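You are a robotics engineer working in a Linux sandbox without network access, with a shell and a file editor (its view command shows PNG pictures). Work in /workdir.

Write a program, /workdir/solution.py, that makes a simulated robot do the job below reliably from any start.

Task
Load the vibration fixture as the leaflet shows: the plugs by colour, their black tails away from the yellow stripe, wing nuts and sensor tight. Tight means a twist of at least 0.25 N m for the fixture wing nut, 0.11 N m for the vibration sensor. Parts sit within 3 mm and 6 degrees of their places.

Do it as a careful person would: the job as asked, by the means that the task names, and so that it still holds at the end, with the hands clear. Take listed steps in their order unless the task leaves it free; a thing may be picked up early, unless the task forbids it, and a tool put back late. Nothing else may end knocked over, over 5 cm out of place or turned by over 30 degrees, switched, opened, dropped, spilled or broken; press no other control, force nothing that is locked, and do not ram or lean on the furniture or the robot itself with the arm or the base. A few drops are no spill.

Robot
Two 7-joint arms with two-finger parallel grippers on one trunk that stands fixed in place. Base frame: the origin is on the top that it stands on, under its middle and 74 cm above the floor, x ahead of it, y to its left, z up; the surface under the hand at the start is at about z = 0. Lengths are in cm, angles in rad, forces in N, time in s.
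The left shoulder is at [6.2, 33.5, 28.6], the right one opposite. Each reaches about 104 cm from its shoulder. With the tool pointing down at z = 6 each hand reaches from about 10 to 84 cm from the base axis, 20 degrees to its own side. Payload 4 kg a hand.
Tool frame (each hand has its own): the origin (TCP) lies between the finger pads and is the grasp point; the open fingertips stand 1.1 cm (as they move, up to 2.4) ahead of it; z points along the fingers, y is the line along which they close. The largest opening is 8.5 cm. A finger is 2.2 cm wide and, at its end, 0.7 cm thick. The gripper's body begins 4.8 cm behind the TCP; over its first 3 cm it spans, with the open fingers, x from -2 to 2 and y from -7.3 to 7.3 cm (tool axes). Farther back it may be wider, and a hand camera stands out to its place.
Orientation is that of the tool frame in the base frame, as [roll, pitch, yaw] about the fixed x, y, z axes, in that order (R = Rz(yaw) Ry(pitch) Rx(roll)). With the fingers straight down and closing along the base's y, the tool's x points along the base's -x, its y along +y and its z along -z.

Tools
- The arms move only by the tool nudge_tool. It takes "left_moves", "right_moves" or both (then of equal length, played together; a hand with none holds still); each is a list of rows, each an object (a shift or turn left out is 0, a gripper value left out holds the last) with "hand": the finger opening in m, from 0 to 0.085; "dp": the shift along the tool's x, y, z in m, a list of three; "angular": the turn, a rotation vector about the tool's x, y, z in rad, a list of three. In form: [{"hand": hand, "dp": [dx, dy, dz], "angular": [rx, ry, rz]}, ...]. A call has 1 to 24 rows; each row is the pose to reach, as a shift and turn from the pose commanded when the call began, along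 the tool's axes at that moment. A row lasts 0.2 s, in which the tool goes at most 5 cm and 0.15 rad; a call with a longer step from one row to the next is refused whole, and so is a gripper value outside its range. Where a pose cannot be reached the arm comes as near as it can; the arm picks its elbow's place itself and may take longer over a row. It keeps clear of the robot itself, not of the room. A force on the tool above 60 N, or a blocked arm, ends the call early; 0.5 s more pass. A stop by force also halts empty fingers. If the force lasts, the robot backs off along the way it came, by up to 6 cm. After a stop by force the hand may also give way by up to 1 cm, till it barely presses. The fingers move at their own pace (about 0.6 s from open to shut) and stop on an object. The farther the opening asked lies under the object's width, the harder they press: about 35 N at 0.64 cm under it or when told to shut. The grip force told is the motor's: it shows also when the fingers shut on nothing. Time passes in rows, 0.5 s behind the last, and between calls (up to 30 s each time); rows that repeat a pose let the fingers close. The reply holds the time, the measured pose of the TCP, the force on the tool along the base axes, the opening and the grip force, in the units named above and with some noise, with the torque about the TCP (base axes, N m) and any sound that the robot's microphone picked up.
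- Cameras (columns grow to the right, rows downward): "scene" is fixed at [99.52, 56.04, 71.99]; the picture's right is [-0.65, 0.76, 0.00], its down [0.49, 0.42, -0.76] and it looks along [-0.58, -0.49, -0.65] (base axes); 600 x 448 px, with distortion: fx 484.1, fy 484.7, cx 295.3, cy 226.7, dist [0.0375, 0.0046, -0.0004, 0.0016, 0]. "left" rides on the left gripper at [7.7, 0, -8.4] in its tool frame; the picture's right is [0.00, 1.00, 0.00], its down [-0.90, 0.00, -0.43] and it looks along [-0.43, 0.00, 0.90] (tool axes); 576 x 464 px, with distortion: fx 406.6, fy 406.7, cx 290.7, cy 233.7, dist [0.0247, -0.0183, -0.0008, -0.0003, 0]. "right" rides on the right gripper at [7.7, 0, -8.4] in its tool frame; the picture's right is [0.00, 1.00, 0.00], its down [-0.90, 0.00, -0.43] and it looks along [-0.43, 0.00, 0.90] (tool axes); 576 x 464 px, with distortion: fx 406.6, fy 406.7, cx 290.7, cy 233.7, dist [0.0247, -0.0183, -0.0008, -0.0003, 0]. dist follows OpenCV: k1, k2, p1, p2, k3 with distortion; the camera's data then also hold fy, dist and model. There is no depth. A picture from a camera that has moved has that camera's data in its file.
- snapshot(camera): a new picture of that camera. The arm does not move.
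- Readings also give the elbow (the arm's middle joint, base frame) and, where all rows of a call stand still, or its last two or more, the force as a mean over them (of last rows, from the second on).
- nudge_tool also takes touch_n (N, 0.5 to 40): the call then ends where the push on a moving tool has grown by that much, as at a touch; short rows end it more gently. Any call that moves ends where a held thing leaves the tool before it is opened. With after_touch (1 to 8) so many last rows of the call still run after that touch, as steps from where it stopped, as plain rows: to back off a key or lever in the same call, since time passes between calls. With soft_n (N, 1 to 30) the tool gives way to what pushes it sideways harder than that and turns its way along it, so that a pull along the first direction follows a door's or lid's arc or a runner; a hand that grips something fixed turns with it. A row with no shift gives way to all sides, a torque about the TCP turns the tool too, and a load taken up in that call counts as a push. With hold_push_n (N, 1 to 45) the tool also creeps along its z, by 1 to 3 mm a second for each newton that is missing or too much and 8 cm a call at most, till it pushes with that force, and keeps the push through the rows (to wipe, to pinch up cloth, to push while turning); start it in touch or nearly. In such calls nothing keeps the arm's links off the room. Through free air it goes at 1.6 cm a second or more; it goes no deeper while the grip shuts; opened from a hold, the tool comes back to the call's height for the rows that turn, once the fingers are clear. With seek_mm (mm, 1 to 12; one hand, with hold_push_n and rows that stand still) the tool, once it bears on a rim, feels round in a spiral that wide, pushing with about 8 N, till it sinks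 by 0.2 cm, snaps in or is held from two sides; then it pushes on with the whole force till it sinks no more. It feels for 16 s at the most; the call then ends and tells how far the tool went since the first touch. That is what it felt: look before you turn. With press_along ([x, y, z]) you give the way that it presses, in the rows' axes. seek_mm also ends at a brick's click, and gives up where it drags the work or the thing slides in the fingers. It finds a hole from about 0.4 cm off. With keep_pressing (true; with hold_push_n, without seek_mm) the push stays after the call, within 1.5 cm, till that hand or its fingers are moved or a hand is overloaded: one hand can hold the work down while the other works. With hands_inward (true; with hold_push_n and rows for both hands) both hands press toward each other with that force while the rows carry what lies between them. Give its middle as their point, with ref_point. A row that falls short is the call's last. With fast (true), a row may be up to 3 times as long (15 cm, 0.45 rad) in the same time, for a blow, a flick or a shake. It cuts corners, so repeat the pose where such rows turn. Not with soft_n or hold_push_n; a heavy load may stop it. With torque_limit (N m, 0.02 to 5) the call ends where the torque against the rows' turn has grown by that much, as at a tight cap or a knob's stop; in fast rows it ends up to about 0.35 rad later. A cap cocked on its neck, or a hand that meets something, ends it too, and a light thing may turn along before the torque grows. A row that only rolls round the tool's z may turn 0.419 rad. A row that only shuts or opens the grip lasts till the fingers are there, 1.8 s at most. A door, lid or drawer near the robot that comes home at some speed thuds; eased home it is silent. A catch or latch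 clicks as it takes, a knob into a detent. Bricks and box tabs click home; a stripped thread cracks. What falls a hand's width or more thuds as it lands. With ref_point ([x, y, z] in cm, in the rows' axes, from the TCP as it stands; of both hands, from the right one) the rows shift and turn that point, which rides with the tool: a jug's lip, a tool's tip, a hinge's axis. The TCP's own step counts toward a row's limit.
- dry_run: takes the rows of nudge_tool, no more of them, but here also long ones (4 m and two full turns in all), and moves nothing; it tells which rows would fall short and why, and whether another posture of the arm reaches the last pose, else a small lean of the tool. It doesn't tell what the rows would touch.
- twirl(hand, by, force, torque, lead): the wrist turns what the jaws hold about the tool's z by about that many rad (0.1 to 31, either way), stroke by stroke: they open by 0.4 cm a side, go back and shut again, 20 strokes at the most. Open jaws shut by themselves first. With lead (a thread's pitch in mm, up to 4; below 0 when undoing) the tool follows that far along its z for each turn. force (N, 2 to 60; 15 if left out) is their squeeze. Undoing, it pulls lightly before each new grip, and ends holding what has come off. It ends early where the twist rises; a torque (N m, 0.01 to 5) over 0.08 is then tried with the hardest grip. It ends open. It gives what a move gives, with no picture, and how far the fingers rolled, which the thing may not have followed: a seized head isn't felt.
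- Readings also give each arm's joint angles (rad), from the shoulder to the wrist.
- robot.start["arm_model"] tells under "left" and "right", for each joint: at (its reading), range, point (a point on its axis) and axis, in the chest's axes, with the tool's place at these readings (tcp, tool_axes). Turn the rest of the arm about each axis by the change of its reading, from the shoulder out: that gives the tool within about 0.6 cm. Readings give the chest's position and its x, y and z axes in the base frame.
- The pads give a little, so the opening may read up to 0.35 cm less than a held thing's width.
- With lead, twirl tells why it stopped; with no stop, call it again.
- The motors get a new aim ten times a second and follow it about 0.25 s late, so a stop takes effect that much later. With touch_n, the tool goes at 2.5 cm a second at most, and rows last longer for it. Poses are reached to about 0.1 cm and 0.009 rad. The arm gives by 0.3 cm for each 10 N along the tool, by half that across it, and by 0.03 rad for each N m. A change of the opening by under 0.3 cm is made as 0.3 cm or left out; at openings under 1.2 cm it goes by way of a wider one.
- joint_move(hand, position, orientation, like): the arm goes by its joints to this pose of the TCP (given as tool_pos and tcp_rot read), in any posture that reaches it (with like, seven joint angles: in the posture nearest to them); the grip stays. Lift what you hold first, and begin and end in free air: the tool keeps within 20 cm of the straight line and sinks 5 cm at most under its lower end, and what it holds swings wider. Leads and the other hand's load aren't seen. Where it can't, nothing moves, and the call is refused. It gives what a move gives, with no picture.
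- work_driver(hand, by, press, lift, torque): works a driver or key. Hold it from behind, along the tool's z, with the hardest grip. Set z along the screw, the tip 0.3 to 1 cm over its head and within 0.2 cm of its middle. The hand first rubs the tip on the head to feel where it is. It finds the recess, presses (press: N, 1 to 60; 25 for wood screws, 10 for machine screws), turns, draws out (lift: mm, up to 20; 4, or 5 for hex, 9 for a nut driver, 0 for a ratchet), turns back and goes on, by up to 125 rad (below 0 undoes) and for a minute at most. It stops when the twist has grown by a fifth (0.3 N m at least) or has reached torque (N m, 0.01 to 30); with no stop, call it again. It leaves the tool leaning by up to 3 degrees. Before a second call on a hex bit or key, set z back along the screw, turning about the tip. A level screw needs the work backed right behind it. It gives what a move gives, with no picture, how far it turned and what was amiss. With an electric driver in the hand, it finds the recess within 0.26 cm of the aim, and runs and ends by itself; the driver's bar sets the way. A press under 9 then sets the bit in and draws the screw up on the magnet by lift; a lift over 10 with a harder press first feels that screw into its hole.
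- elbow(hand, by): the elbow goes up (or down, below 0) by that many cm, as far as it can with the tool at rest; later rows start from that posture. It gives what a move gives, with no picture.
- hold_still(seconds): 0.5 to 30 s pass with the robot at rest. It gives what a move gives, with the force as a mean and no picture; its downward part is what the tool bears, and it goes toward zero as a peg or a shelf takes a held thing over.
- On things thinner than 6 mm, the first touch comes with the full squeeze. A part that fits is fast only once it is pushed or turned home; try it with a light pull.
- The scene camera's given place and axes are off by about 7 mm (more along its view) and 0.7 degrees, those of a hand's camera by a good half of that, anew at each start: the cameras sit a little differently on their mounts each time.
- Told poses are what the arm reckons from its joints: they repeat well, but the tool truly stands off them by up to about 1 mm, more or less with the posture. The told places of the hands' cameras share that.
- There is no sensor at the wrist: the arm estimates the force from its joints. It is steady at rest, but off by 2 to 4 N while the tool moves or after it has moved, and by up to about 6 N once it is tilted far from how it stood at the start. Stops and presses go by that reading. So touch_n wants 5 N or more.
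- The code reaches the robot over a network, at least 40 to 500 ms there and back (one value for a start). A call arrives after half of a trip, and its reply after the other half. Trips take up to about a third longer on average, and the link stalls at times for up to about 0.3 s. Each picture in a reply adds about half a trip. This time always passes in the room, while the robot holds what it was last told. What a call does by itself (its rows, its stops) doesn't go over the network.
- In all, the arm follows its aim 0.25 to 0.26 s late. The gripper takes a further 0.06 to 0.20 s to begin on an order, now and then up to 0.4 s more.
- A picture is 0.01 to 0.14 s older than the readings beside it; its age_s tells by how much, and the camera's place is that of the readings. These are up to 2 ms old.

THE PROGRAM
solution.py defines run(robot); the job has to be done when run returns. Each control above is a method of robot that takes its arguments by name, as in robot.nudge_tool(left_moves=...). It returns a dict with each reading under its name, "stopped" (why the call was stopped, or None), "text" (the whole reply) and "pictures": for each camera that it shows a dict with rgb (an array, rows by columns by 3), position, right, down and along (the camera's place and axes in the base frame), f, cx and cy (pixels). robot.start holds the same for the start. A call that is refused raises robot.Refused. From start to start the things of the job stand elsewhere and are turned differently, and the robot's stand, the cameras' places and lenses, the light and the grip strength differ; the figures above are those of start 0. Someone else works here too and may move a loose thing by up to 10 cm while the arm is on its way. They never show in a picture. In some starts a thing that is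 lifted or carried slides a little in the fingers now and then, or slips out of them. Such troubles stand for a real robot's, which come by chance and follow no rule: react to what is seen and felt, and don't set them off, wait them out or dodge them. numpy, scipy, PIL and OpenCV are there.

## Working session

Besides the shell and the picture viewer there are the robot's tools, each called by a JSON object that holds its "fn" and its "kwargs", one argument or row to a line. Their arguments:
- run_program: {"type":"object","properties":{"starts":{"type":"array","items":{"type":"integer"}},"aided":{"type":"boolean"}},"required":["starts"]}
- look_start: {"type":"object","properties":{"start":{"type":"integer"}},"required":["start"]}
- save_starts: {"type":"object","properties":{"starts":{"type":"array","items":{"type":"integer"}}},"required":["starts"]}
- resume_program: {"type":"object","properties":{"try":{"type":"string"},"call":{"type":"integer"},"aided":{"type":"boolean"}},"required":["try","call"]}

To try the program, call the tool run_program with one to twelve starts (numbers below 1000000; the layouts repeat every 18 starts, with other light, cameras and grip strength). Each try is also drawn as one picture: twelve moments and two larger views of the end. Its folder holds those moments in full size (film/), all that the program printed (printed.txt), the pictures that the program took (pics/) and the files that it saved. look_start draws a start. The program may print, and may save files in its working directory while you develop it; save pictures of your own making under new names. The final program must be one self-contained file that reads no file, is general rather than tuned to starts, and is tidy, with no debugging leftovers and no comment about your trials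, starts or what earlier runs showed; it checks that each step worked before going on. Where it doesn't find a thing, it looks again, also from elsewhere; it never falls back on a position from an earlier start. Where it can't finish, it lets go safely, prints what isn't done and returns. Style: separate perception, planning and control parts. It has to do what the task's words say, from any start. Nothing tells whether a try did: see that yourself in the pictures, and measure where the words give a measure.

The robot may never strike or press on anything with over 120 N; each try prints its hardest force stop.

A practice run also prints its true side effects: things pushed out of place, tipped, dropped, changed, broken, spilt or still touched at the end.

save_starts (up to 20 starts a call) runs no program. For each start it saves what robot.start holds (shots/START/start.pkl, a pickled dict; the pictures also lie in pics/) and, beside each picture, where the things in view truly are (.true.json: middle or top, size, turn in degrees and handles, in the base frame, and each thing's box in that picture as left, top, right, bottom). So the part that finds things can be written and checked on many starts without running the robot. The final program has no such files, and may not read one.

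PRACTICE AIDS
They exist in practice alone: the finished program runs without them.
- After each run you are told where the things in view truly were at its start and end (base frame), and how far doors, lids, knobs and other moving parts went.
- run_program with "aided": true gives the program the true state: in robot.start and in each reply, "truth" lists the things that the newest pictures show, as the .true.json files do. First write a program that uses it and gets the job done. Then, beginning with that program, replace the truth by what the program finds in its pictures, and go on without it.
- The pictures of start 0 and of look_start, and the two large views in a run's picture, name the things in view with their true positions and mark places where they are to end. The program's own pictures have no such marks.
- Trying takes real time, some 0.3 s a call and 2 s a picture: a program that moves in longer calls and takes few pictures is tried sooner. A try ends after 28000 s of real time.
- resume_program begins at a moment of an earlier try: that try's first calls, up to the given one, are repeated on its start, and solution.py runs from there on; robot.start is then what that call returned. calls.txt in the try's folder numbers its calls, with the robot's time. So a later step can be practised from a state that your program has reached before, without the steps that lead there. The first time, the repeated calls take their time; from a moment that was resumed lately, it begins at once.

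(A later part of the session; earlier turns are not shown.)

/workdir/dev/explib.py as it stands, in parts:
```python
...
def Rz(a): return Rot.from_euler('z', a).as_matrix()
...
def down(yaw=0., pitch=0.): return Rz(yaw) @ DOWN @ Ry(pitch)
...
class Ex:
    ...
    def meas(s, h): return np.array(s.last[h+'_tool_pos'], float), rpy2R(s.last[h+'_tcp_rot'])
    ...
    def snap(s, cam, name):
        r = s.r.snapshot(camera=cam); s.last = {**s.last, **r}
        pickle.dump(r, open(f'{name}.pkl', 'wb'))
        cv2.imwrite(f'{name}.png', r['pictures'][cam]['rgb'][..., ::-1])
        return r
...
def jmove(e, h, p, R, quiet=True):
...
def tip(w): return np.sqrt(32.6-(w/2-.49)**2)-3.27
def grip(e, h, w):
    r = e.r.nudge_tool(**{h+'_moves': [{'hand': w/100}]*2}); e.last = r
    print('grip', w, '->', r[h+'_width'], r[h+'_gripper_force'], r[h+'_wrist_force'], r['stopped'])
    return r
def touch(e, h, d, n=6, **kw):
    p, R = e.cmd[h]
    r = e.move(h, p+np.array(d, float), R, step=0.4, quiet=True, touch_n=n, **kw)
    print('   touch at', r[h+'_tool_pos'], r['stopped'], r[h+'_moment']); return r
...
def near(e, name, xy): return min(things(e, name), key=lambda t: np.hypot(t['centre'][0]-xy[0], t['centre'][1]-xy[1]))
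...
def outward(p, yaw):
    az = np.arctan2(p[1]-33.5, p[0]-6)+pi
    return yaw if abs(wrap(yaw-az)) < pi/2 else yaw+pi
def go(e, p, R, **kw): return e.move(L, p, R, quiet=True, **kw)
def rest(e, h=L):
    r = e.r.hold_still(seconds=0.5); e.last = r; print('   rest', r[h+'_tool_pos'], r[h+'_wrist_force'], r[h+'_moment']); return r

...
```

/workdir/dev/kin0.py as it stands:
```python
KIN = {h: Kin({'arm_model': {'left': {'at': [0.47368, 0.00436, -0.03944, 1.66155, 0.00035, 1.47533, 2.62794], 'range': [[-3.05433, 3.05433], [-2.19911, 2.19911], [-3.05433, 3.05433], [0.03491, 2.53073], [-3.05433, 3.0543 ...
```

View /workdir/runs/011_start0/m.png

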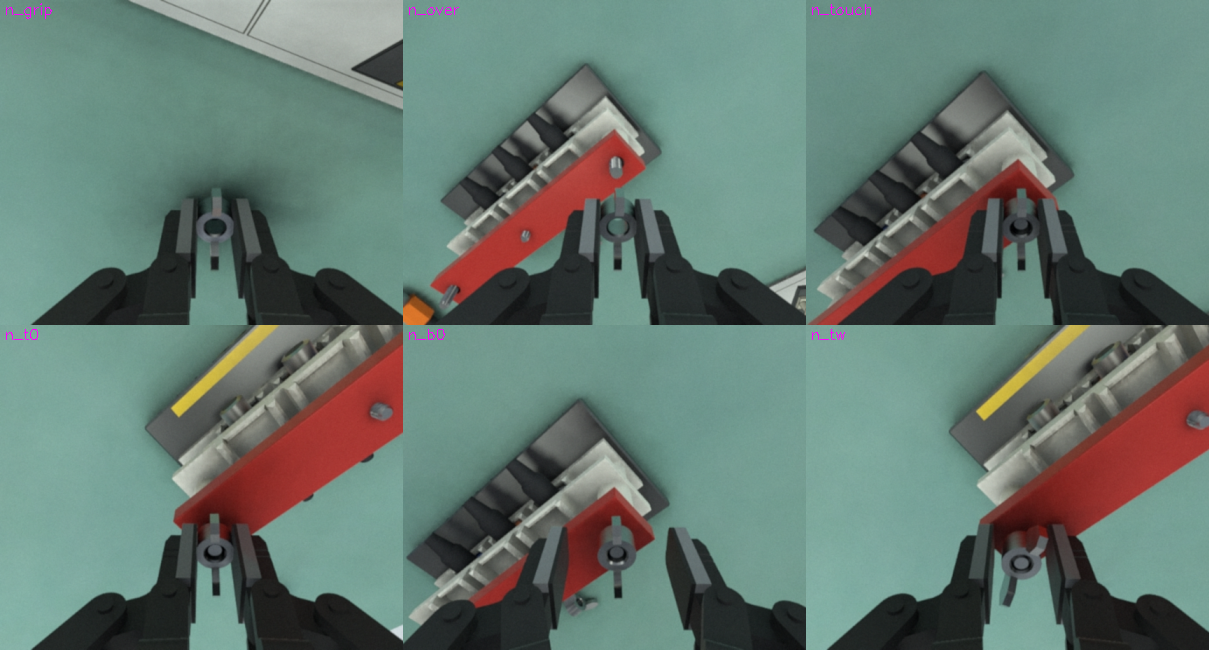

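```bash
cd /workdir; tail -5 runs/011_start0/calls.txt; cat > dev/t2.py <<'EOF'

def roll(e, h, ang, hand=None, dz=0., astep=0.41, **kw):
    p, R = e.cmd[h]; n = int(np.ceil(abs(ang)/astep)); rows = []
    for k in range(1, n+1):
        row = {'angular': [0, 0, ang*k/n]}
        if dz: row['dp'] = [0, 0, dz*k/n/100]
        if hand is not None: row['hand'] = hand/100
        rows.append(row)
    r = e.r.nudge_tool(**{h+'_moves': rows}, **kw); e.last = r
    e.cmd[h] = e.meas(h) if (r['stopped'] or 'hold_push_n' in kw) else (p+R[:, 2]*dz, R@Rz(ang))
    print('roll', round(ang, 2), 't', r['time_s'], r[h+'_tool_pos'], r[h+'_tcp_rot'], 'F', r[h+'_wrist_force'], 'M', r[h+'_moment'], r[h+'_width'], r[h+'_joint angles'], (r['stopped'] or '')[:60], r.get('sound', ''))
    return r

def run(robot):
    e = Ex(robot); e.kin = KIN
    t = near(e, 'nut', [53, 13]); print(t)
    grip(e, L, 4.6); p = np.array([53.69, 13.05, 10.35+2.65]); R = down(np.radians(28+180))
    go(e, p+[0, 0, 6], e.cmd[L][1]); jmove(e, L, p+[0, 0, 6], R)
    for a in [.1]*4+[-.1]*4+[1.5, 1.5, -1.5, -1.5]: roll(e, L, a)
    rest(e); rest(e)
    go(e, p, R)
    for i in range(14):
        grip(e, L, 0); print('   M0', e.last['left_moment'])
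        p0, R0 = e.cmd[L]
        r = roll(e, L, pi, astep=0.3, torque_limit=0.3)
        if r['stopped']:
            rest(e); e.snap(L, f'stop{i}'); t = near(e, 'nut', p); print(t)
            if t['foot_top_z'][0] < 9.95: break
        grip(e, L, 4.6)
        a = Rot.from_matrix(R0.T@e.cmd[L][1]).as_rotvec()[2] % (2*pi)
        p[2] -= 0.0625; e.cmd[L] = (e.cmd[L][0], e.cmd[L][1]); roll(e, L, -pi); go(e, p, e.cmd[L][1])
    for i in range(14):
        r = roll(e, L, 0.05); print(r['text'].split('stops so far')[1])
    e.snap(L, 'end'); print(near(e, 'nut', p), near(e, 'base', p))
EOF
cat dev/explib.py dev/t2.py dev/kin0.py > solution.py
```

```text
204 377.0 s nudge_tool
205 377.1 s snapshot
206 378.6 s nudge_tool
207 401.0 s twirl
208 401.1 s snapshot
```

{"fn": "resume_program", "kwargs": {
  "try": "011_start0",
  "call": 208,
  "aided": true
}}

```text
start 0: the program ran to its end; ended at 520 s after 72 calls; force stops 0; side effects: vf nut2 is still touched; picture: runs/012_start0/film.png
truly, at the start (base frame, cm): fixture base middle [44.9, 12.6, 5.7], turned 3.0 degrees; plug saddle middle [68.0, 8.5, 1.8], turned -174.0 degrees; blue field plug middle [24.3, 7.6, 1.4], turned -169.0 degrees; orange field plug middle [17.7, 7.7, 1.4], turned 173.0 degrees; grey field plug middle [5.1, 10.7, 1.4], turned -65.0 degrees; plug saddle middle [65.0, 28.5, 1.8], turned 10.0 degrees; grey field plug middle [20.1, -6.2, 1.4], turned 179.0 degrees; blue field plug middle [9.8, -2.2, 1.4], turned 7.0 degrees; orange field plug middle [27.6, -6.8, 1.4], turned -169.0 degrees; clamp bar middle [66.5, -9.2, 1.0], turned -9.0 degrees; fixture wing nut middle [41.5, 2.2, 0.9], turned 146.0 degrees; fixture wing nut middle [48.3, -6.2, 0.9], turned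 -21.0 degrees; vibration sensor middle [33.2, -4.1, 0.9], turned -84.0 degrees; leaflet middle [50.8, -26.5, 13.3], turned 180.0 degrees; patch chart middle [37.0, -50.1, 13.3], turned 0.0 degrees
truly, at the end (base frame, cm): fixture base middle [44.9, 12.6, 5.7], turned 3.0 degrees; plug saddle middle [44.9, 12.7, 3.2], turned -177.0 degrees; blue field plug middle [40.2, 13.6, 3.6], turned 4.0 degrees; orange field plug middle [17.7, 7.7, 1.4], turned 173.0 degrees; grey field plug middle [5.1, 10.7, 1.4], turned -65.0 degrees; plug saddle middle [44.9, 12.6, 6.8], turned 3.0 degrees; grey field plug middle [49.4, 14.1, 3.6], turned 4.0 degrees; blue field plug middle [9.8, -2.2, 1.4], turned 7.0 degrees; orange field plug middle [44.8, 13.9, 3.6], turned 3.0 degrees; clamp bar middle [45.0, 12.6, 9.6], turned 3.0 degrees; fixture wing nut middle [42.4, 3.6, 0.8], turned 99.0 degrees; fixture wing nut middle [53.7, 13.1, 10.9], turned 115.0 degrees; vibration sensor middle [57.9, 28.5, 1.6], turned 86.0 degrees; patch chart middle [37.0, -50.1, 13.3], turned 0.0 degrees; leaflet middle [50.8, -26.5, 13.3], turned 180.0 degrees; unpolished connector middle [97.5, 8.9, 4.4], turned -180.0 degrees
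oll 0.05 t 510.9 [53.71, 13.04, 12.5] [-3.14, -0.005, -0.988] F [0.2, -0.2, 1.4] M [-0.07, 0.15, 0.27] 1.56 [0.466, 0.665, 0.12, 1.529, -0.094, 0.949, 0.672]  
: 1, the hardest at 74 N
roll 0.05 t 511.7 [53.71, 13.04, 12.5] [-3.14, -0.005, -1.035] F [-0.2, -0.6, 1.3] M [0.04, 0.19, 0.3] 1.56 [0.457, 0.663, 0.106, 1.527, -0.084, 0.949, 0.71]  
: 1, the hardest at 74 N
roll 0.05 t 512.5 [53.71, 13.04, 12.5] [-3.14, -0.005, -1.091] F [0.2, -1.4, 0.3] M [0.11, 0.18, 0.2] 1.56 [0.447, 0.665, 0.091, 1.527, -0.073, 0.949, 0.757]  
: 1, the hardest at 74 N
roll 0.05 t 513.3 [53.7, 13.04, 12.5] [-3.14, -0.006, -1.14] F [0.4, -1.1, 0.9] M [0.11, 0.13, 0.25] 1.56 [0.438, 0.665, 0.077, 1.527, -0.063, 0.949, 0.798]  
: 1, the hardest at 74 N
roll 0.05 t 514.1 [53.7, 13.04, 12.5] [-3.14, -0.005, -1.183] F [0.6, -1.4, 0.3] M [0.11, 0.25, 0.23] 1.56 [0.431, 0.665, 0.065, 1.525, -0.052, 0.948, 0.834]  
: 1, the hardest at 74 N
roll 0.05 t 514.9 [53.7, 13.04, 12.5] [-3.14, -0.005, -1.24] F [0.3, -0.9, 0.8] M [0.14, 0.22, 0.13] 1.56 [0.421, 0.665, 0.049, 1.525, -0.042, 0.948, 0.88]  
: 1, the hardest at 74 N
roll 0.05 t 515.7 [53.7, 13.04, 12.5] [-3.14, -0.005, -1.288] F [-0.1, 0.9, 1.2] M [-0.1, 0.12, 0.12] 1.56 [0.414, 0.665, 0.035, 1.525, -0.031, 0.948, 0.922]  
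: 1, the hardest at 74 N
roll 0.05 t 516.5 [53.69, 13.03, 12.49] [-3.137, -0.002, -1.337] F [1.0, -0.9, 1.2] M [0.06, 0.32, 0.2] 1.56 [0.41, 0.663, 0.024, 1.527, -0.016, 0.946, 0.956]  
: 1, the hardest at 74 N
roll 0.05 t 517.3 [53.69, 13.03, 12.49] [-3.136, -0.002, -1.384] F [0.9, -0.1, -0.2] M [0.03, 0.21, 0.14] 1.56 [0.401, 0.665, 0.01, 1.525, -0.007, 0.946, 0.995]  
: 1, the hardest at 74 N
roll 0.05 t 518.1 [53.68, 13.03, 12.49] [-3.136, -0.002, -1.436] F [0.8, -0.8, 0.7] M [0.04, 0.23, 0.09] 1.56 [0.393, 0.665, -0.003, 1.525, 0.005, 0.946, 1.038]  
: 1, the hardest at 74 N
roll 0.05 t 518.9 [53.68, 13.03, 12.49] [-3.136, -0.002, -1.487] F [-0.5, -0.2, 0.9] M [0.01, 0.07, 0.04] 1.56 [0.384, 0.665, -0.019, 1.525, 0.016, 0.946, 1.08]  
: 1, the hardest at 74 N
roll 0.05 t 519.7 [53.68, 13.03, 12.49] [-3.136, -0.002, -1.534] F [-0.1, -1.3, 0.5] M [-0.02, 0.14, 0.12] 1.56 [0.375, 0.665, -0.031, 1.525, 0.024, 0.946, 1.121]  
: 1, the hardest at 74 N
{'name': 'fixture wing nut', 'centre': [53.7, 13.1, 10.9], 'size': [3.9, 1.7, 2.0], 'yaw': 115.0, 'tilt': 0, 'foot_top_z': [9.9, 11.9]} {'name': 'fixture base', 'centre': [44.9, 12.6, 5.7], 'size': [21.0, 11.0, 11.5], 'yaw': 3.0, 'tilt': 0, 'foot_top_z': [0.0, 11.5]}
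```

```bash
cd /workdir; grep -v "^: 1" runs/012_start0/printed.txt | cut -c1-230
```

```text
{'name': 'fixture wing nut', 'centre': [53.7, 13.1, 11.4], 'size': [3.9, 1.7, 2.0], 'yaw': 28.0, 'tilt': 0, 'foot_top_z': [10.3, 12.4]}
grip 4.6 -> 4.63 0.0 [0.1, -1.1, 1.1] None
move left [53.69 13.05 19.  ] err [-0.05 -0.03 -0.01] [ 0.002  0.    -0.   ] F [0.3, -0.3, 0.3] w 4.63 q [0.201, 0.614, -0.326, 1.426, 0.204, 1.131, 1.677] t 403.6 stop None [] 0.8
jmove left [53.7 13.  19. ] ik [ 0.39  0.59  0.    1.43 -0.    1.12 -0.88] 0.0 got [0.403, 0.588, 0.019, 1.431, -0.014, 1.122, -0.867] err [-0.01  0.02 -0.03] t 411.7 None 5.0
roll 0.1 t 412.6 [53.68, 13.05, 18.97] [3.14, 0.001, 0.386] F [0.4, -0.5, 0.8] M [0.08, 0.15, -0.06] 4.63 [0.389, 0.59, -0.005, 1.429, 0.002, 1.122, -0.78]  
roll 0.1 t 413.4 [53.69, 13.07, 18.97] [-3.141, 0.0, 0.286] F [0.2, -1.0, 1.5] M [0.17, 0.13, 0.11] 4.63 [0.375, 0.59, -0.03, 1.429, 0.017, 1.122, -0.693]  
roll 0.1 t 414.2 [53.67, 13.04, 18.98] [-3.141, 0.0, 0.19] F [0.2, -0.4, 1.1] M [0.11, 0.27, 0.1] 4.63 [0.361, 0.592, -0.052, 1.429, 0.031, 1.122, -0.611]  
roll 0.1 t 415.0 [53.67, 13.04, 18.97] [3.142, 0.0, 0.089] F [0.7, -0.1, 0.5] M [-0.04, 0.35, 0.03] 4.63 [0.347, 0.592, -0.079, 1.428, 0.047, 1.124, -0.522]  
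roll -0.1 t 415.8 [53.67, 13.04, 18.95] [3.142, 0.002, 0.185] F [-0.3, 0.4, 1.2] M [-0.12, 0.18, 0.11] 4.63 [0.361, 0.592, -0.054, 1.429, 0.031, 1.122, -0.604]  
roll -0.1 t 416.6 [53.68, 13.07, 18.95] [3.141, 0.0, 0.286] F [0.1, -0.9, 1.5] M [0.16, 0.16, 0.16] 4.63 [0.375, 0.59, -0.028, 1.429, 0.016, 1.122, -0.691]  
roll -0.1 t 417.4 [53.71, 13.09, 19.08] [3.14, 0.0, 0.389] F [-0.1, -0.2, 0.3] M [0.06, -0.02, 0.24] 4.63 [0.391, 0.588, -0.002, 1.429, 0.0, 1.124, -0.78]  
roll -0.1 t 418.2 [53.7, 13.1, 18.98] [3.14, 0.0, 0.489] F [-0.2, 0.4, 0.3] M [-0.04, -0.04, 0.07] 4.63 [0.407, 0.588, 0.024, 1.433, -0.016, 1.121, -0.869]  
roll 1.5 t 419.9 [53.68, 13.08, 19.03] [-3.14, -0.002, -1.014] F [1.8, -0.8, 0.0] M [-0.01, 0.39, 0.03] 4.63 [-0.176, 0.89, -1.178, 1.407, 0.822, 1.377, 0.002]  
roll 1.5 t 421.9 [53.76, 13.05, 19.0] [-3.141, -0.002, -2.517] F [-0.2, 0.1, 0.4] M [-0.04, -0.06, 0.16] 4.63 [-0.216, 1.07, -1.477, 1.398, 1.059, 1.573, 1.36]  
roll -1.5 t 423.6 [53.74, 13.03, 19.06] [3.14, 0.0, -1.004] F [-0.3, -0.4, 0.7] M [0.07, 0.12, 0.11] 4.63 [0.183, 0.621, -0.356, 1.415, 0.223, 1.145, 0.433]  
roll -1.5 t 425.3 [53.64, 12.97, 19.03] [3.14, 0.0, 0.491] F [0.3, -1.4, 0.3] M [0.14, 0.15, 0.2] 4.63 [0.881, 0.696, 0.862, 1.456, -0.543, 1.236, -0.447]  
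   rest [53.7, 13.04, 19.01] [0.4, -0.8, -0.2] [0.01, 0.16, 0.2]
   rest [53.7, 13.04, 19.01] [0.4, -0.7, -0.1] [0.01, 0.16, 0.2]
move left [53.69 13.05 13.  ] err [0.03 0.03 0.01] [-0.002  0.    -0.002] F [0.4, 0.1, 0.8] w 4.68 q [0.853, 0.764, 0.803, 1.536, -0.595, 1.096, -0.401] t 428.5 stop None [] 0.7
grip 0 -> 1.69 35.3 [0.2, -2.0, 1.1] None
   M0 [0.12, 0.07, 0.17]
roll 3.14 t 433.1 [53.7, 13.05, 12.94] [-3.14, -0.002, -2.653] F [0.2, -2.0, 0.2] M [0.21, 0.11, 0.13] 1.69 [-0.072, 0.833, -0.846, 1.494, 0.66, 1.117, 1.745]  
grip 4.6 -> 4.6 0.1 [1.4, -1.1, 1.0] None
roll -3.14 t 437.6 [53.71, 13.06, 13.04] [3.138, -0.004, 0.492] F [0.6, -1.4, 0.3] M [0.01, 0.16, 0.03] 4.6 [0.969, 0.862, 1.061, 1.545, -0.792, 1.206, -0.257]  
move left [53.69 13.05 12.94] err [ 0.01 -0.04  0.02] [-0.004  0.002  0.002] F [-0.1, -1.1, 0.5] w 4.6 q [0.969, 0.862, 1.058, 1.545, -0.791, 1.204, -0.255] t 438.4 stop None [] 0.6
grip 0 -> 1.69 35.0 [-0.6, 0.5, 0.1] None
   M0 [-0.18, 0.07, 0.05]
roll 3.14 t 444.9 [53.73, 13.06, 12.85] [3.141, 0.0, -2.651] F [3.3, -0.5, -1.8] M [0.07, 0.19, 0.06] 1.69 [-0.12, 0.89, -0.974, 1.492, 0.77, 1.175, 1.665]  
grip 4.6 -> 4.55 0.1 [0.3, 0.4, 1.6] None
roll -3.14 t 450.6 [53.7, 13.1, 12.94] [-3.142, 0.0, 0.485] F [1.1, -0.9, 0.2] M [0.17, 0.22, 0.13] 4.6 [1.049, 1.018, 1.335, 1.543, -0.998, 1.388, -0.113]  
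move left [53.69 13.05 12.88] err [ 0.02  0.03 -0.02] [-0.    -0.     0.004] F [0.5, -1.0, 1.2] w 4.6 q [1.049, 1.018, 1.333, 1.543, -1.0, 1.386, -0.112] t 451.4 stop None [] 0.5
grip 0 -> 1.69 34.8 [1.1, -2.0, 1.1] None
   M0 [0.12, 0.13, 0.15]
roll 3.14 t 455.9 [53.68, 13.05, 12.79] [-3.138, 0.005, -2.656] F [0.5, -3.0, 1.2] M [0.01, -0.06, 0.09] 1.69 [-0.047, 0.813, -0.798, 1.503, 0.63, 1.091, 1.768]  
grip 4.6 -> 4.55 0.1 [0.6, -0.5, 0.7] None
roll -3.14 t 460.9 [53.67, 13.02, 12.86] [-3.141, 0.0, 0.49] F [0.4, 0.3, -0.3] M [0.13, 0.18, 0.08] 4.55 [0.974, 0.874, 1.075, 1.543, -0.803, 1.216, -0.25]  
move left [53.69 13.05 12.81] err [-0.01 -0.04  0.05] [ 0.001 -0.    -0.   ] F [0.1, 0.6, 0.8] w 4.55 q [0.974, 0.873, 1.073, 1.543, -0.803, 1.215, -0.248] t 461.7 stop None [] 0.5
grip 0 -> 1.69 34.8 [1.2, 1.0, 1.3] None
   M0 [0.09, 0.41, 0.11]
roll 3.14 t 467.3 [53.72, 13.07, 12.72] [3.141, 0.0, -2.653] F [0.7, -2.9, 1.3] M [0.31, 0.16, 0.0] 1.69 [-0.099, 0.867, -0.923, 1.494, 0.731, 1.148, 1.695]  
grip 4.6 -> 4.55 0.1 [-1.3, -0.9, 1.1] None
roll -3.14 t 472.4 [53.7, 13.0, 12.84] [3.138, -0.001, 0.487] F [0.2, -0.1, 0.6] M [0.15, 0.1, 0.07] 4.55 [1.061, 1.047, 1.382, 1.55, -1.04, 1.415, -0.089]  
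move left [53.69 13.05 12.75] err [ 0.02 -0.01  0.01] [-0.004  0.002  0.005] F [0.7, -0.2, 0.9] w 4.55 q [1.059, 1.045, 1.379, 1.55, -1.038, 1.414, -0.087] t 473.2 stop None [] 0.9
grip 0 -> 1.69 35.0 [0.5, -0.9, 0.7] None
   M0 [0.24, 0.11, 0.05]
roll 3.14 t 477.7 [53.73, 13.1, 12.62] [-3.14, 0.007, -2.653] F [0.7, -1.0, 0.5] M [0.16, -0.11, -0.01] 1.56 [-0.173, 0.974, -1.138, 1.499, 0.915, 1.258, 1.569]  
grip 4.6 -> 4.6 0.2 [-1.5, -0.3, 0.8] None
roll -3.14 t 482.6 [53.72, 13.13, 12.77] [-3.141, 0.002, 0.489] F [0.6, -0.8, 0.5] M [0.0, 0.21, 0.09] 4.6 [1.005, 0.93, 1.18, 1.543, -0.885, 1.279, -0.188]  
move left [53.69 13.05 12.69] err [-0.05 -0.01 -0.04] [ 0.001 -0.002 -0.   ] F [0.1, -0.4, 1.4] w 4.6 q [1.009, 0.93, 1.178, 1.546, -0.887, 1.276, -0.188] t 484.2 stop None [] 1.0
grip 0 -> 1.56 34.9 [0.1, -0.2, 1.5] None
   M0 [-0.11, 0.17, 0.08]
roll 3.14 t 488.7 [53.76, 13.13, 12.61] [3.141, 0.004, -2.657] F [2.6, 1.2, 1.3] M [-0.03, 0.11, 0.06] 1.56 [-0.08, 0.848, -0.873, 1.497, 0.695, 1.124, 1.723]  
grip 4.6 -> 4.6 0.0 [0.3, 0.1, 0.2] None
roll -3.14 t 493.0 [53.73, 13.01, 12.69] [3.14, -0.003, 0.487] F [-0.1, -0.2, 0.4] M [-0.12, 0.22, 0.07] 4.6 [1.068, 1.077, 1.422, 1.55, -1.072, 1.447, -0.072]  
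move left [53.69 13.05 12.62] err [0.04 0.01 0.06] [-0.002  0.002  0.004] F [0.0, -0.3, 0.6] w 4.6 q [1.066, 1.077, 1.421, 1.55, -1.07, 1.447, -0.07] t 493.8 stop None [] 0.5
grip 0 -> 1.56 34.1 [-0.3, 0.5, 1.1] None
   M0 [-0.07, 0.31, 0.09]
roll 3.14 t 498.2 [53.69, 13.06, 12.61] [-3.141, 0.003, -2.656] F [-2.0, -3.1, 0.1] M [0.19, 0.13, -0.03] 1.56 [-0.159, 0.949, -1.091, 1.497, 0.874, 1.232, 1.597]  
grip 4.6 -> 4.6 0.1 [-0.3, -1.6, 0.4] None
roll -3.14 t 502.9 [53.66, 13.05, 12.64] [3.137, 0.002, 0.487] F [1.5, 0.4, 1.4] M [-0.05, 0.19, -0.02] 4.6 [1.023, 0.958, 1.232, 1.55, -0.93, 1.309, -0.155]  
move left [53.69 13.05 12.56] err [ 0.06  0.08 -0.  ] [-0.005 -0.002  0.002] F [-0.2, -0.5, 0.5] w 4.6 q [1.019, 0.96, 1.229, 1.548, -0.932, 1.307, -0.154] t 503.7 stop None [] 0.5
grip 0 -> 1.56 34.8 [0.2, -0.7, 0.4] None
   M0 [0.09, -0.04, -0.03]
roll 3.14 t 507.2 [53.71, 13.05, 12.5] [-3.14, -0.005, -0.84] F [0.6, -0.2, 0.7] M [-0.19, 0.2, 0.22] 1.56 [0.492, 0.665, 0.162, 1.531, -0.124, 0.951, 0.548] stopped in row 6 (left hand): the torque grew by the amount  
   rest [53.71, 13.05, 12.5] [0.4, 0.0, 0.7] [-0.18, 0.21, 0.23]
{'name': 'fixture wing nut', 'centre': [53.7, 13.1, 10.9], 'size': [3.9, 1.7, 2.0], 'yaw': 155.0, 'tilt': 0, 'foot_top_z': [9.9, 11.9]}
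roll 0.05 t 509.2 [53.71, 13.04, 12.5] [-3.14, -0.005, -0.887] F [1.2, -0.3, 1.8] M [-0.12, 0.32, 0.26] 1.56 [0.483, 0.665, 0.15, 1.529, -0.115, 0.951, 0.586]  
roll 0.05 t 510.1 [53.71, 13.04, 12.5] [-3.14, -0.005, -0.939] F [0.6, -0.8, 1.5] M [0.01, 0.1, 0.22] 1.56 [0.475, 0.665, 0.134, 1.529, -0.105, 0.949, 0.632]  
roll 0.05 t 510.9 [53.71, 13.04, 12.5] [-3.14, -0.005, -0.988] F [0.2, -0.2, 1.4] M [-0.07, 0.15, 0.27] 1.56 [0.466, 0.665, 0.12, 1.529, -0.094, 0.949, 0.672]  
roll 0.05 t 511.7 [53.71, 13.04, 12.5] [-3.14, -0.005, -1.035] F [-0.2, -0.6, 1.3] M [0.04, 0.19, 0.3] 1.56 [0.457, 0.663, 0.106, 1.527, -0.084, 0.949, 0.71]  
roll 0.05 t 512.5 [53.71, 13.04, 12.5] [-3.14, -0.005, -1.091] F [0.2, -1.4, 0.3] M [0.11, 0.18, 0.2] 1.56 [0.447, 0.665, 0.091, 1.527, -0.073, 0.949, 0.757]  
roll 0.05 t 513.3 [53.7, 13.04, 12.5] [-3.14, -0.006, -1.14] F [0.4, -1.1, 0.9] M [0.11, 0.13, 0.25] 1.56 [0.438, 0.665, 0.077, 1.527, -0.063, 0.949, 0.798]  
roll 0.05 t 514.1 [53.7, 13.04, 12.5] [-3.14, -0.005, -1.183] F [0.6, -1.4, 0.3] M [0.11, 0.25, 0.23] 1.56 [0.431, 0.665, 0.065, 1.525, -0.052, 0.948, 0.834]  
roll 0.05 t 514.9 [53.7, 13.04, 12.5] [-3.14, -0.005, -1.24] F [0.3, -0.9, 0.8] M [0.14, 0.22, 0.13] 1.56 [0.421, 0.665, 0.049, 1.525, -0.042, 0.948, 0.88]  
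roll 0.05 t 515.7 [53.7, 13.04, 12.5] [-3.14, -0.005, -1.288] F [-0.1, 0.9, 1.2] M [-0.1, 0.12, 0.12] 1.56 [0.414, 0.665, 0.035, 1.525, -0.031, 0.948, 0.922]  
roll 0.05 t 516.5 [53.69, 13.03, 12.49] [-3.137, -0.002, -1.337] F [1.0, -0.9, 1.2] M [0.06, 0.32, 0.2] 1.56 [0.41, 0.663, 0.024, 1.527, -0.016, 0.946, 0.956]  
roll 0.05 t 517.3 [53.69, 13.03, 12.49] [-3.136, -0.002, -1.384] F [0.9, -0.1, -0.2] M [0.03, 0.21, 0.14] 1.56 [0.401, 0.665, 0.01, 1.525, -0.007, 0.946, 0.995]  
roll 0.05 t 518.1 [53.68, 13.03, 12.49] [-3.136, -0.002, -1.436] F [0.8, -0.8, 0.7] M [0.04, 0.23, 0.09] 1.56 [0.393, 0.665, -0.003, 1.525, 0.005, 0.946, 1.038]  
roll 0.05 t 518.9 [53.68, 13.03, 12.49] [-3.136, -0.002, -1.487] F [-0.5, -0.2, 0.9] M [0.01, 0.07, 0.04] 1.56 [0.384, 0.665, -0.019, 1.525, 0.016, 0.946, 1.08]  
roll 0.05 t 519.7 [53.68, 13.03, 12.49] [-3.136, -0.002, -1.534] F [-0.1, -1.3, 0.5] M [-0.02, 0.14, 0.12] 1.56 [0.375, 0.665, -0.031, 1.525, 0.024, 0.946, 1.121]  
{'name': 'fixture wing nut', 'centre': [53.7, 13.1, 10.9], 'size': [3.9, 1.7, 2.0], 'yaw': 115.0, 'tilt': 0, 'foot_top_z': [9.9, 11.9]} {'name': 'fixture base', 'centre': [44.9, 12.6, 5.7], 'size': [21.0, 11.0, 11.5], 'yaw': 3.0, 
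```

```bash
cd /workdir; tail -2 runs/012_start0/calls.txt; python - <<'EOF'
s=open('/workdir/dev/t2.py').read()
s=s[:s.index('def run')]
open('/workdir/dev/rolllib.py','w').write(s)
open('/workdir/dev/t3.py','w').write('''
def run(robot):
    e = Ex(robot); e.kin = KIN; p = e.cmd[L][0]
    for i in range(26):
        r = roll(e, L, 0.1); x = r['text'].split('stops so far')[1]
        if len(x) > 30: print(x)
        if i % 4 == 3: e.snap(L, f'e{i}'); print(near(e, 'nut', p), near(e, 'base', p)['yaw'])
''')
EOF
cat dev/explib.py dev/rolllib.py dev/t3.py dev/kin0.py > solution.py
```

```text
279 519.7 s nudge_tool
280 519.8 s snapshot
```

{"fn": "resume_program", "kwargs": {
  "try": "012_start0",
  "call": 280,
  "aided": true
}}

```text
start 0: the program ran to its end; ended at 543 s after 32 calls; force stops 0; side effects: vf nut2 is still touched; picture: runs/013_start0/film.png
truly, at the start (base frame, cm): fixture base middle [44.9, 12.6, 5.7], turned 3.0 degrees; plug saddle middle [68.0, 8.5, 1.8], turned -174.0 degrees; blue field plug middle [24.3, 7.6, 1.4], turned -169.0 degrees; orange field plug middle [17.7, 7.7, 1.4], turned 173.0 degrees; grey field plug middle [5.1, 10.7, 1.4], turned -65.0 degrees; plug saddle middle [65.0, 28.5, 1.8], turned 10.0 degrees; grey field plug middle [20.1, -6.2, 1.4], turned 179.0 degrees; blue field plug middle [9.8, -2.2, 1.4], turned 7.0 degrees; orange field plug middle [27.6, -6.8, 1.4], turned -169.0 degrees; clamp bar middle [66.5, -9.2, 1.0], turned -9.0 degrees; fixture wing nut middle [41.5, 2.2, 0.9], turned 146.0 degrees; fixture wing nut middle [48.3, -6.2, 0.9], turned -21.0 degrees; vibration sensor middle [33.2, -4.1, 0.9], turned -84.0 degrees; leaflet middle [50.8, -26.5, 13.3], turned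 180.0 degrees; patch chart middle [37.0, -50.1, 13.3], turned 0.0 degrees
truly, at the end (base frame, cm): fixture base middle [44.9, 12.6, 5.7], turned 2.0 degrees; plug saddle middle [44.9, 12.6, 3.2], turned -178.0 degrees; blue field plug middle [40.2, 13.6, 3.6], turned 3.0 degrees; orange field plug middle [17.7, 7.7, 1.4], turned 173.0 degrees; grey field plug middle [5.1, 10.7, 1.4], turned -65.0 degrees; plug saddle middle [44.9, 12.5, 6.8], turned 2.0 degrees; grey field plug middle [49.4, 14.0, 3.6], turned 4.0 degrees; blue field plug middle [9.8, -2.2, 1.4], turned 7.0 degrees; orange field plug middle [44.8, 13.8, 3.6], turned 3.0 degrees; clamp bar middle [45.0, 12.5, 9.6], turned 2.0 degrees; fixture wing nut middle [42.4, 3.6, 0.8], turned 99.0 degrees; fixture wing nut middle [53.7, 12.9, 10.9], turned -17.0 degrees; vibration sensor middle [57.9, 28.5, 1.6], turned 86.0 degrees; patch chart middle [37.0, -50.1, 13.3], turned 0.0 degrees; leaflet middle [50.8, -26.5, 13.3], turned 180.0 degrees; unpolished connector middle [97.5, 8.9, 4.4], turned -180.0 degrees
51, 0.286, 0.983, 2.203]  
roll 0.1 t 532.8 [53.68, 13.08, 12.47] [3.142, 0.0, -2.927] F [-2.2, 1.5, 1.7] M [0.05, 0.21, 0.3] 1.61 [0.157, 0.71, -0.398, 1.51, 0.309, 0.986, 2.285]  
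roll 0.1 t 533.6 [53.7, 13.09, 12.47] [3.14, -0.002, -3.026] F [-2.7, 0.5, 0.9] M [0.05, 0.08, 0.39] 1.61 [0.143, 0.717, -0.426, 1.506, 0.33, 0.993, 2.368]  
roll 0.1 t 534.6 [53.7, 13.09, 12.47] [-3.139, 0.0, -3.122] F [-2.3, 1.2, 1.2] M [0.09, 0.16, 0.48] 1.64 [0.126, 0.721, -0.452, 1.508, 0.351, 0.995, 2.449]  
{'name': 'fixture wing nut', 'centre': [53.7, 13.1, 10.9], 'size': [3.9, 1.7, 2.0], 'yaw': 30.0, 'tilt': 0, 'foot_top_z': [9.8, 11.9]} 3.0
roll 0.1 t 535.6 [53.7, 13.09, 12.48] [-3.138, 0.004, 3.065] F [-0.2, 1.5, 1.2] M [0.15, 0.17, 0.53] 1.64 [0.11, 0.724, -0.48, 1.511, 0.372, 0.993, 2.529]  
roll 0.1 t 536.4 [53.71, 13.08, 12.48] [-3.141, 0.002, 2.965] F [-0.4, 2.4, 0.5] M [-0.14, 0.2, 0.84] 1.64 [0.098, 0.731, -0.504, 1.508, 0.394, 1.004, 2.609]  
roll 0.1 t 537.2 [53.7, 13.08, 12.48] [-3.14, 0.003, 2.872] F [-1.2, 2.7, 1.6] M [-0.04, 0.07, 0.76] 1.69 [0.082, 0.737, -0.531, 1.51, 0.414, 1.005, 2.688]  
roll 0.1 t 538.0 [53.71, 13.08, 12.48] [3.14, 0.002, 2.777] F [-0.3, 2.1, 1.3] M [-0.01, 0.38, 0.92] 1.69 [0.072, 0.744, -0.557, 1.508, 0.436, 1.014, 2.766]  
{'name': 'fixture wing nut', 'centre': [53.7, 13.1, 10.9], 'size': [3.9, 1.7, 2.0], 'yaw': 10.0, 'tilt': 0, 'foot_top_z': [9.8, 11.9]} 3.0
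roll 0.1 t 539.1 [53.71, 13.08, 12.48] [3.141, 0.003, 2.679] F [-1.4, 2.2, -0.2] M [0.17, -0.09, 1.0] 1.72 [0.056, 0.75, -0.583, 1.508, 0.457, 1.019, 2.848]  
roll 0.1 t 539.9 [53.71, 13.08, 12.48] [3.14, 0.002, 2.585] F [-2.0, 2.9, 1.7] M [0.07, 0.22, 1.03] 1.72 [0.023, 0.77, -0.651, 1.504, 0.513, 1.04, 2.899]  
roll 0.1 t 540.9 [53.71, 13.08, 12.48] [3.14, 0.001, 2.482] F [-2.8, 1.2, 1.4] M [0.33, -0.49, 1.17] 1.77 [-0.021, 0.799, -0.742, 1.503, 0.588, 1.068, 2.944]  
roll 0.1 t 541.7 [53.7, 13.07, 12.48] [3.136, 0.0, 2.389] F [-1.9, 1.9, 1.4] M [0.01, 0.12, 1.36] 1.79 [-0.058, 0.829, -0.824, 1.501, 0.658, 1.101, 2.985]  
{'name': 'fixture wing nut', 'centre': [53.7, 13.1, 10.9], 'size': [3.9, 1.7, 2.0], 'yaw': -10.0, 'tilt': 0, 'foot_top_z': [9.8, 11.9]} 3.0
roll 0.1 t 542.6 [53.71, 13.05, 12.47] [3.138, 0.002, 2.288] F [-1.3, 2.1, -0.5] M [0.08, 0.07, 1.4] 1.95 [-0.103, 0.874, -0.93, 1.501, 0.745, 1.145, 3.025]  
roll 0.1 t 543.4 [53.72, 12.9, 12.45] [3.14, 0.004, 2.191] F [-3.0, -0.2, 1.4] M [0.05, 0.11, 1.57] 2.03 [-0.164, 0.969, -1.119, 1.496, 0.899, 1.246, 3.018]
```

```bash
cd /workdir; cut -c1-130 runs/013_start0/printed.txt | head -24
```

```text
roll 0.1 t 520.7 [53.69, 13.04, 12.49] [-3.137, -0.002, -1.637] F [2.2, -0.2, 1.4] M [-0.18, 0.39, -0.03] 1.56 [0.356, 0.667, -0.0
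roll 0.1 t 521.5 [53.69, 13.04, 12.49] [-3.136, -0.002, -1.737] F [0.3, 0.7, 1.3] M [-0.23, 0.24, -0.06] 1.56 [0.339, 0.668, -0.08
roll 0.1 t 522.3 [53.68, 13.04, 12.48] [-3.136, -0.002, -1.838] F [0.8, -0.5, 1.1] M [-0.04, 0.25, 0.09] 1.56 [0.321, 0.67, -0.119
roll 0.1 t 523.1 [53.68, 13.04, 12.48] [-3.136, -0.002, -1.936] F [0.8, -0.5, 1.4] M [-0.06, 0.23, 0.1] 1.56 [0.304, 0.674, -0.147
{'name': 'fixture wing nut', 'centre': [53.7, 13.1, 10.9], 'size': [3.9, 1.7, 2.0], 'yaw': 92.0, 'tilt': 0, 'foot_top_z': [9.9, 11
roll 0.1 t 524.9 [53.68, 13.05, 12.48] [-3.138, -0.002, -2.037] F [-1.5, 0.9, 1.3] M [0.1, 0.25, 0.11] 1.56 [0.288, 0.677, -0.175,
roll 0.1 t 525.7 [53.67, 13.05, 12.48] [-3.138, -0.002, -2.133] F [-1.9, 0.4, 1.2] M [0.06, 0.16, 0.13] 1.56 [0.271, 0.679, -0.202
roll 0.1 t 526.5 [53.67, 13.05, 12.48] [-3.14, -0.002, -2.234] F [-3.1, 0.9, 2.6] M [-0.07, 0.19, -0.02] 1.56 [0.255, 0.684, -0.23
roll 0.1 t 527.3 [53.67, 13.05, 12.48] [-3.14, -0.002, -2.332] F [-2.5, 1.1, 1.2] M [-0.14, 0.09, 0.09] 1.56 [0.239, 0.688, -0.257
{'name': 'fixture wing nut', 'centre': [53.7, 13.1, 10.9], 'size': [3.9, 1.7, 2.0], 'yaw': 69.0, 'tilt': 0, 'foot_top_z': [9.8, 11
roll 0.1 t 528.5 [53.66, 13.05, 12.47] [-3.139, 0.003, -2.436] F [-2.2, 1.2, 0.9] M [0.05, 0.16, 0.09] 1.56 [0.225, 0.689, -0.284,
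roll 0.1 t 529.3 [53.66, 13.05, 12.47] [-3.142, 0.002, -2.531] F [-1.6, 1.9, 1.0] M [-0.04, 0.25, 0.2] 1.56 [0.223, 0.691, -0.288,
roll 0.1 t 530.1 [53.65, 13.06, 12.47] [-3.14, 0.002, -2.634] F [-3.1, 1.1, 0.7] M [0.22, 0.18, 0.16] 1.56 [0.204, 0.695, -0.318, 
roll 0.1 t 530.9 [53.66, 13.07, 12.47] [3.142, 0.0, -2.732] F [-3.0, 0.9, 0.1] M [0.18, 0.16, 0.17] 1.56 [0.188, 0.7, -0.344, 1.51
{'name': 'fixture wing nut', 'centre': [53.7, 13.1, 10.9], 'size': [3.9, 1.7, 2.0], 'yaw': 47.0, 'tilt': 0, 'foot_top_z': [9.8, 11
roll 0.1 t 532.0 [53.67, 13.07, 12.47] [-3.142, -0.002, -2.826] F [-1.2, 0.6, -0.1] M [0.19, 0.24, 0.32] 1.61 [0.175, 0.705, -0.37
roll 0.1 t 532.8 [53.68, 13.08, 12.47] [3.142, 0.0, -2.927] F [-2.2, 1.5, 1.7] M [0.05, 0.21, 0.3] 1.61 [0.157, 0.71, -0.398, 1.51
roll 0.1 t 533.6 [53.7, 13.09, 12.47] [3.14, -0.002, -3.026] F [-2.7, 0.5, 0.9] M [0.05, 0.08, 0.39] 1.61 [0.143, 0.717, -0.426, 1
roll 0.1 t 534.6 [53.7, 13.09, 12.47] [-3.139, 0.0, -3.122] F [-2.3, 1.2, 1.2] M [0.09, 0.16, 0.48] 1.64 [0.126, 0.721, -0.452, 1.
{'name': 'fixture wing nut', 'centre': [53.7, 13.1, 10.9], 'size': [3.9, 1.7, 2.0], 'yaw': 30.0, 'tilt': 0, 'foot_top_z': [9.8, 11
roll 0.1 t 535.6 [53.7, 13.09, 12.48] [-3.138, 0.004, 3.065] F [-0.2, 1.5, 1.2] M [0.15, 0.17, 0.53] 1.64 [0.11, 0.724, -0.48, 1.5
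roll 0.1 t 536.4 [53.71, 13.08, 12.48] [-3.141, 0.002, 2.965] F [-0.4, 2.4, 0.5] M [-0.14, 0.2, 0.84] 1.64 [0.098, 0.731, -0.504, 
roll 0.1 t 537.2 [53.7, 13.08, 12.48] [-3.14, 0.003, 2.872] F [-1.2, 2.7, 1.6] M [-0.04, 0.07, 0.76] 1.69 [0.082, 0.737, -0.531, 1
roll 0.1 t 538.0 [53.71, 13.08, 12.48] [3.14, 0.002, 2.777] F [-0.3, 2.1, 1.3] M [-0.01, 0.38, 0.92] 1.69 [0.072, 0.744, -0.557, 1
```

```bash
cd /workdir; tail -1 runs/013_start0/calls.txt; cat > dev/t4.py <<'EOF'

def run(robot):
    e = Ex(robot); e.kin = KIN
    grip(e, L, 4.6); go(e, e.cmd[L][0]+[0, 0, 8], e.cmd[L][1])
    p = np.array([57.9, 28.5, tip(1.9)+0.15]); R = down(outward(p, np.radians(86+90)))
    jmove(e, L, p+[0, 0, 18], R); go(e, p+[0, 0, 4], R, hand=3.5); e.snap(L, 's_pre'); t = near(e, 'sensor', p); print(t); p[:2] = t['centre'][:2]
    go(e, p, R); grip(e, L, 0); e.snap(L, 's_grip'); go(e, p+[0, 0, 14], R)
    s = np.array([44.97, 12.5, 10.55+p[2]]); R = down(pi+1.57+0.04)
    jmove(e, L, s+[0, 0, 3], R); e.snap(L, 's_over'); print(near(e, 'bar', s))
    for off in [(.4, 0), (.3, 0), (.2, 0), (.1, 0), (0, .2), (0, -.2), (-.2, 0), (0, 0)]:
        q = s+[off[0], off[1], 0]
        go(e, q+[0, 0, .6], R); print('off', off); touch(e, L, [0, 0, -1.6]); r = rest(e); 
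        if off != (0, 0): go(e, e.cmd[L][0]+[0, 0, 1.], R)
    e.snap(L, 's_touch'); print(near(e, 'sensor', s))
    for i in range(3):
        p0 = e.cmd[L][0]
        roll(e, L, pi, astep=0.3, torque_limit=0.5); e.snap(L, f's_t{i}'); print(near(e, 'sensor', s))
        grip(e, L, 3.2); roll(e, L, -pi); e.snap(L, f's_b{i}'); print(near(e, 'sensor', s)); grip(e, L, 0)
EOF
cat dev/explib.py dev/rolllib.py dev/t4.py dev/kin0.py > solution.py
```

```text
312 543.4 s nudge_tool
```

{"fn": "resume_program", "kwargs": {
  "try": "013_start0",
  "call": 312,
  "aided": true
}}

```text
start 0: the program ran to its end; ended at 630 s after 61 calls; force stops 0; side effects: vf sensor is still touched; picture: runs/014_start0/film.png
truly, at the start (base frame, cm): fixture base middle [44.9, 12.6, 5.7], turned 3.0 degrees; plug saddle middle [68.0, 8.5, 1.8], turned -174.0 degrees; blue field plug middle [24.3, 7.6, 1.4], turned -169.0 degrees; orange field plug middle [17.7, 7.7, 1.4], turned 173.0 degrees; grey field plug middle [5.1, 10.7, 1.4], turned -65.0 degrees; plug saddle middle [65.0, 28.5, 1.8], turned 10.0 degrees; grey field plug middle [20.1, -6.2, 1.4], turned 179.0 degrees; blue field plug middle [9.8, -2.2, 1.4], turned 7.0 degrees; orange field plug middle [27.6, -6.8, 1.4], turned -169.0 degrees; clamp bar middle [66.5, -9.2, 1.0], turned -9.0 degrees; fixture wing nut middle [41.5, 2.2, 0.9], turned 146.0 degrees; fixture wing nut middle [48.3, -6.2, 0.9], turned -21.0 degrees; vibration sensor middle [33.2, -4.1, 0.9], turned -84.0 degrees; leaflet middle [50.8, -26.5, 13.3], turned 180.0 degrees; patch chart middle [37.0, -50.1, 13.3], turned 0.0 degrees
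truly, at the end (base frame, cm): fixture base middle [44.9, 12.6, 5.7], turned 2.0 degrees; plug saddle middle [44.9, 12.6, 3.2], turned -178.0 degrees; blue field plug middle [40.2, 13.6, 3.6], turned 3.0 degrees; orange field plug middle [17.7, 7.7, 1.4], turned 173.0 degrees; grey field plug middle [5.1, 10.7, 1.4], turned -65.0 degrees; plug saddle middle [44.9, 12.5, 6.8], turned 2.0 degrees; grey field plug middle [49.4, 14.0, 3.6], turned 4.0 degrees; blue field plug middle [9.8, -2.2, 1.4], turned 7.0 degrees; orange field plug middle [44.8, 13.8, 3.6], turned 3.0 degrees; clamp bar middle [45.0, 12.5, 9.6], turned 2.0 degrees; fixture wing nut middle [42.4, 3.6, 0.8], turned 99.0 degrees; fixture wing nut middle [53.7, 12.9, 10.9], turned -17.0 degrees; vibration sensor middle [45.0, 12.5, 11.6], turned 2.0 degrees; leaflet middle [50.8, -26.5, 13.3], turned 180.0 degrees; patch chart middle [37.0, -50.1, 13.3], turned 0.0 degrees
 the row's line, as far along as the tool got [] 2.6
   touch at [44.99, 12.49, 12.76] stopped in row 4 (left hand): the force on the tool changed by as much as was asked; the commanded pose now lies on the row's line, as far along as the tool got [-0.04, 0.26, -0.04]
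   rest [44.99, 12.49, 12.76] [0.8, 0.4, 1.1] [-0.06, 0.26, -0.03]
{'name': 'vibration sensor', 'centre': [45.0, 12.5, 11.7], 'size': [1.9, 2.2, 3.2], 'yaw': -178.0, 'tilt': 0, 'foot_top_z': [10.1, 13.4]}
roll 3.14 t 604.4 [45.0, 12.58, 12.69] [3.138, 0.003, -1.534] F [-0.5, 2.1, -0.2] M [0.01, 0.31, 0.13] 1.87 [-0.093, 0.724, -0.916, 1.77, 0.674, 1.0, 0.443]  
{'name': 'vibration sensor', 'centre': [45.0, 12.5, 11.7], 'size': [1.9, 2.2, 3.2], 'yaw': 2.0, 'tilt': 0, 'foot_top_z': [10.1, 13.3]}
grip 3.2 -> 3.2 0.0 [-1.3, -0.3, 2.0] None
roll -3.14 t 609.4 [45.0, 12.56, 12.75] [-3.138, -0.002, 1.613] F [0.5, -0.7, 0.7] M [0.04, 0.19, 0.17] 3.2 [1.26, 0.939, 1.401, 1.82, -0.972, 1.293, -1.196]  
{'name': 'vibration sensor', 'centre': [45.0, 12.5, 11.7], 'size': [1.9, 2.2, 3.2], 'yaw': 2.0, 'tilt': 0, 'foot_top_z': [10.1, 13.3]}
grip 0 -> 1.87 34.9 [0.2, -0.3, 1.0] None
roll 3.14 t 614.8 [44.98, 12.53, 12.7] [-3.14, -0.002, -1.525] F [-1.0, 0.0, 0.1] M [0.09, 0.09, 0.06] 1.87 [0.035, 0.63, -0.675, 1.78, 0.489, 0.904, 0.599]  
{'name': 'vibration sensor', 'centre': [45.0, 12.5, 11.6], 'size': [1.9, 2.2, 3.2], 'yaw': -177.0, 'tilt': 0, 'foot_top_z': [10.0, 13.3]}
grip 3.2 -> 3.2 0.1 [-0.1, 0.0, 0.5] None
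roll -3.14 t 619.3 [44.97, 12.41, 12.78] [-3.14, -0.002, 1.614] F [0.3, 0.3, 0.8] M [0.03, 0.14, 0.13] 3.2 [1.229, 0.843, 1.269, 1.82, -0.878, 1.183, -1.281]  
{'name': 'vibration sensor', 'centre': [45.0, 12.5, 11.6], 'size': [1.9, 2.2, 3.2], 'yaw': -178.0, 'tilt': 0, 'foot_top_z': [10.0, 13.3]}
grip 0 -> 1.87 35.2 [0.7, 0.4, 1.5] None
roll 3.14 t 623.9 [44.99, 12.6, 12.68] [3.14, 0.002, -1.532] F [-1.5, 3.1, 0.4] M [0.0, 0.1, -0.01] 1.87 [0.051, 0.623, -0.649, 1.778, 0.468, 0.902, 0.625]  
{'name': 'vibration sensor', 'centre': [45.0, 12.5, 11.6], 'size': [1.9, 2.2, 3.2], 'yaw': 2.0, 'tilt': 0, 'foot_top_z': [10.0, 13.2]}
grip 3.2 -> 3.2 0.2 [-0.6, 0.4, 1.3] None
roll -3.14 t 628.6 [44.97, 12.4, 12.73] [-3.141, 0.004, 1.611] F [-0.2, 0.3, 0.2] M [-0.04, -0.03, 0.19] 3.2 [1.229, 0.84, 1.265, 1.826, -0.881, 1.176, -1.274]  
{'name': 'vibration sensor', 'centre': [45.0, 12.5, 11.6], 'size': [1.9, 2.2, 3.2], 'yaw': 2.0, 'tilt': 0, 'foot_top_z': [10.0, 13.2]}
grip 0 -> 1.87 34.8 [-0.9, 0.4, 0.5] None
```

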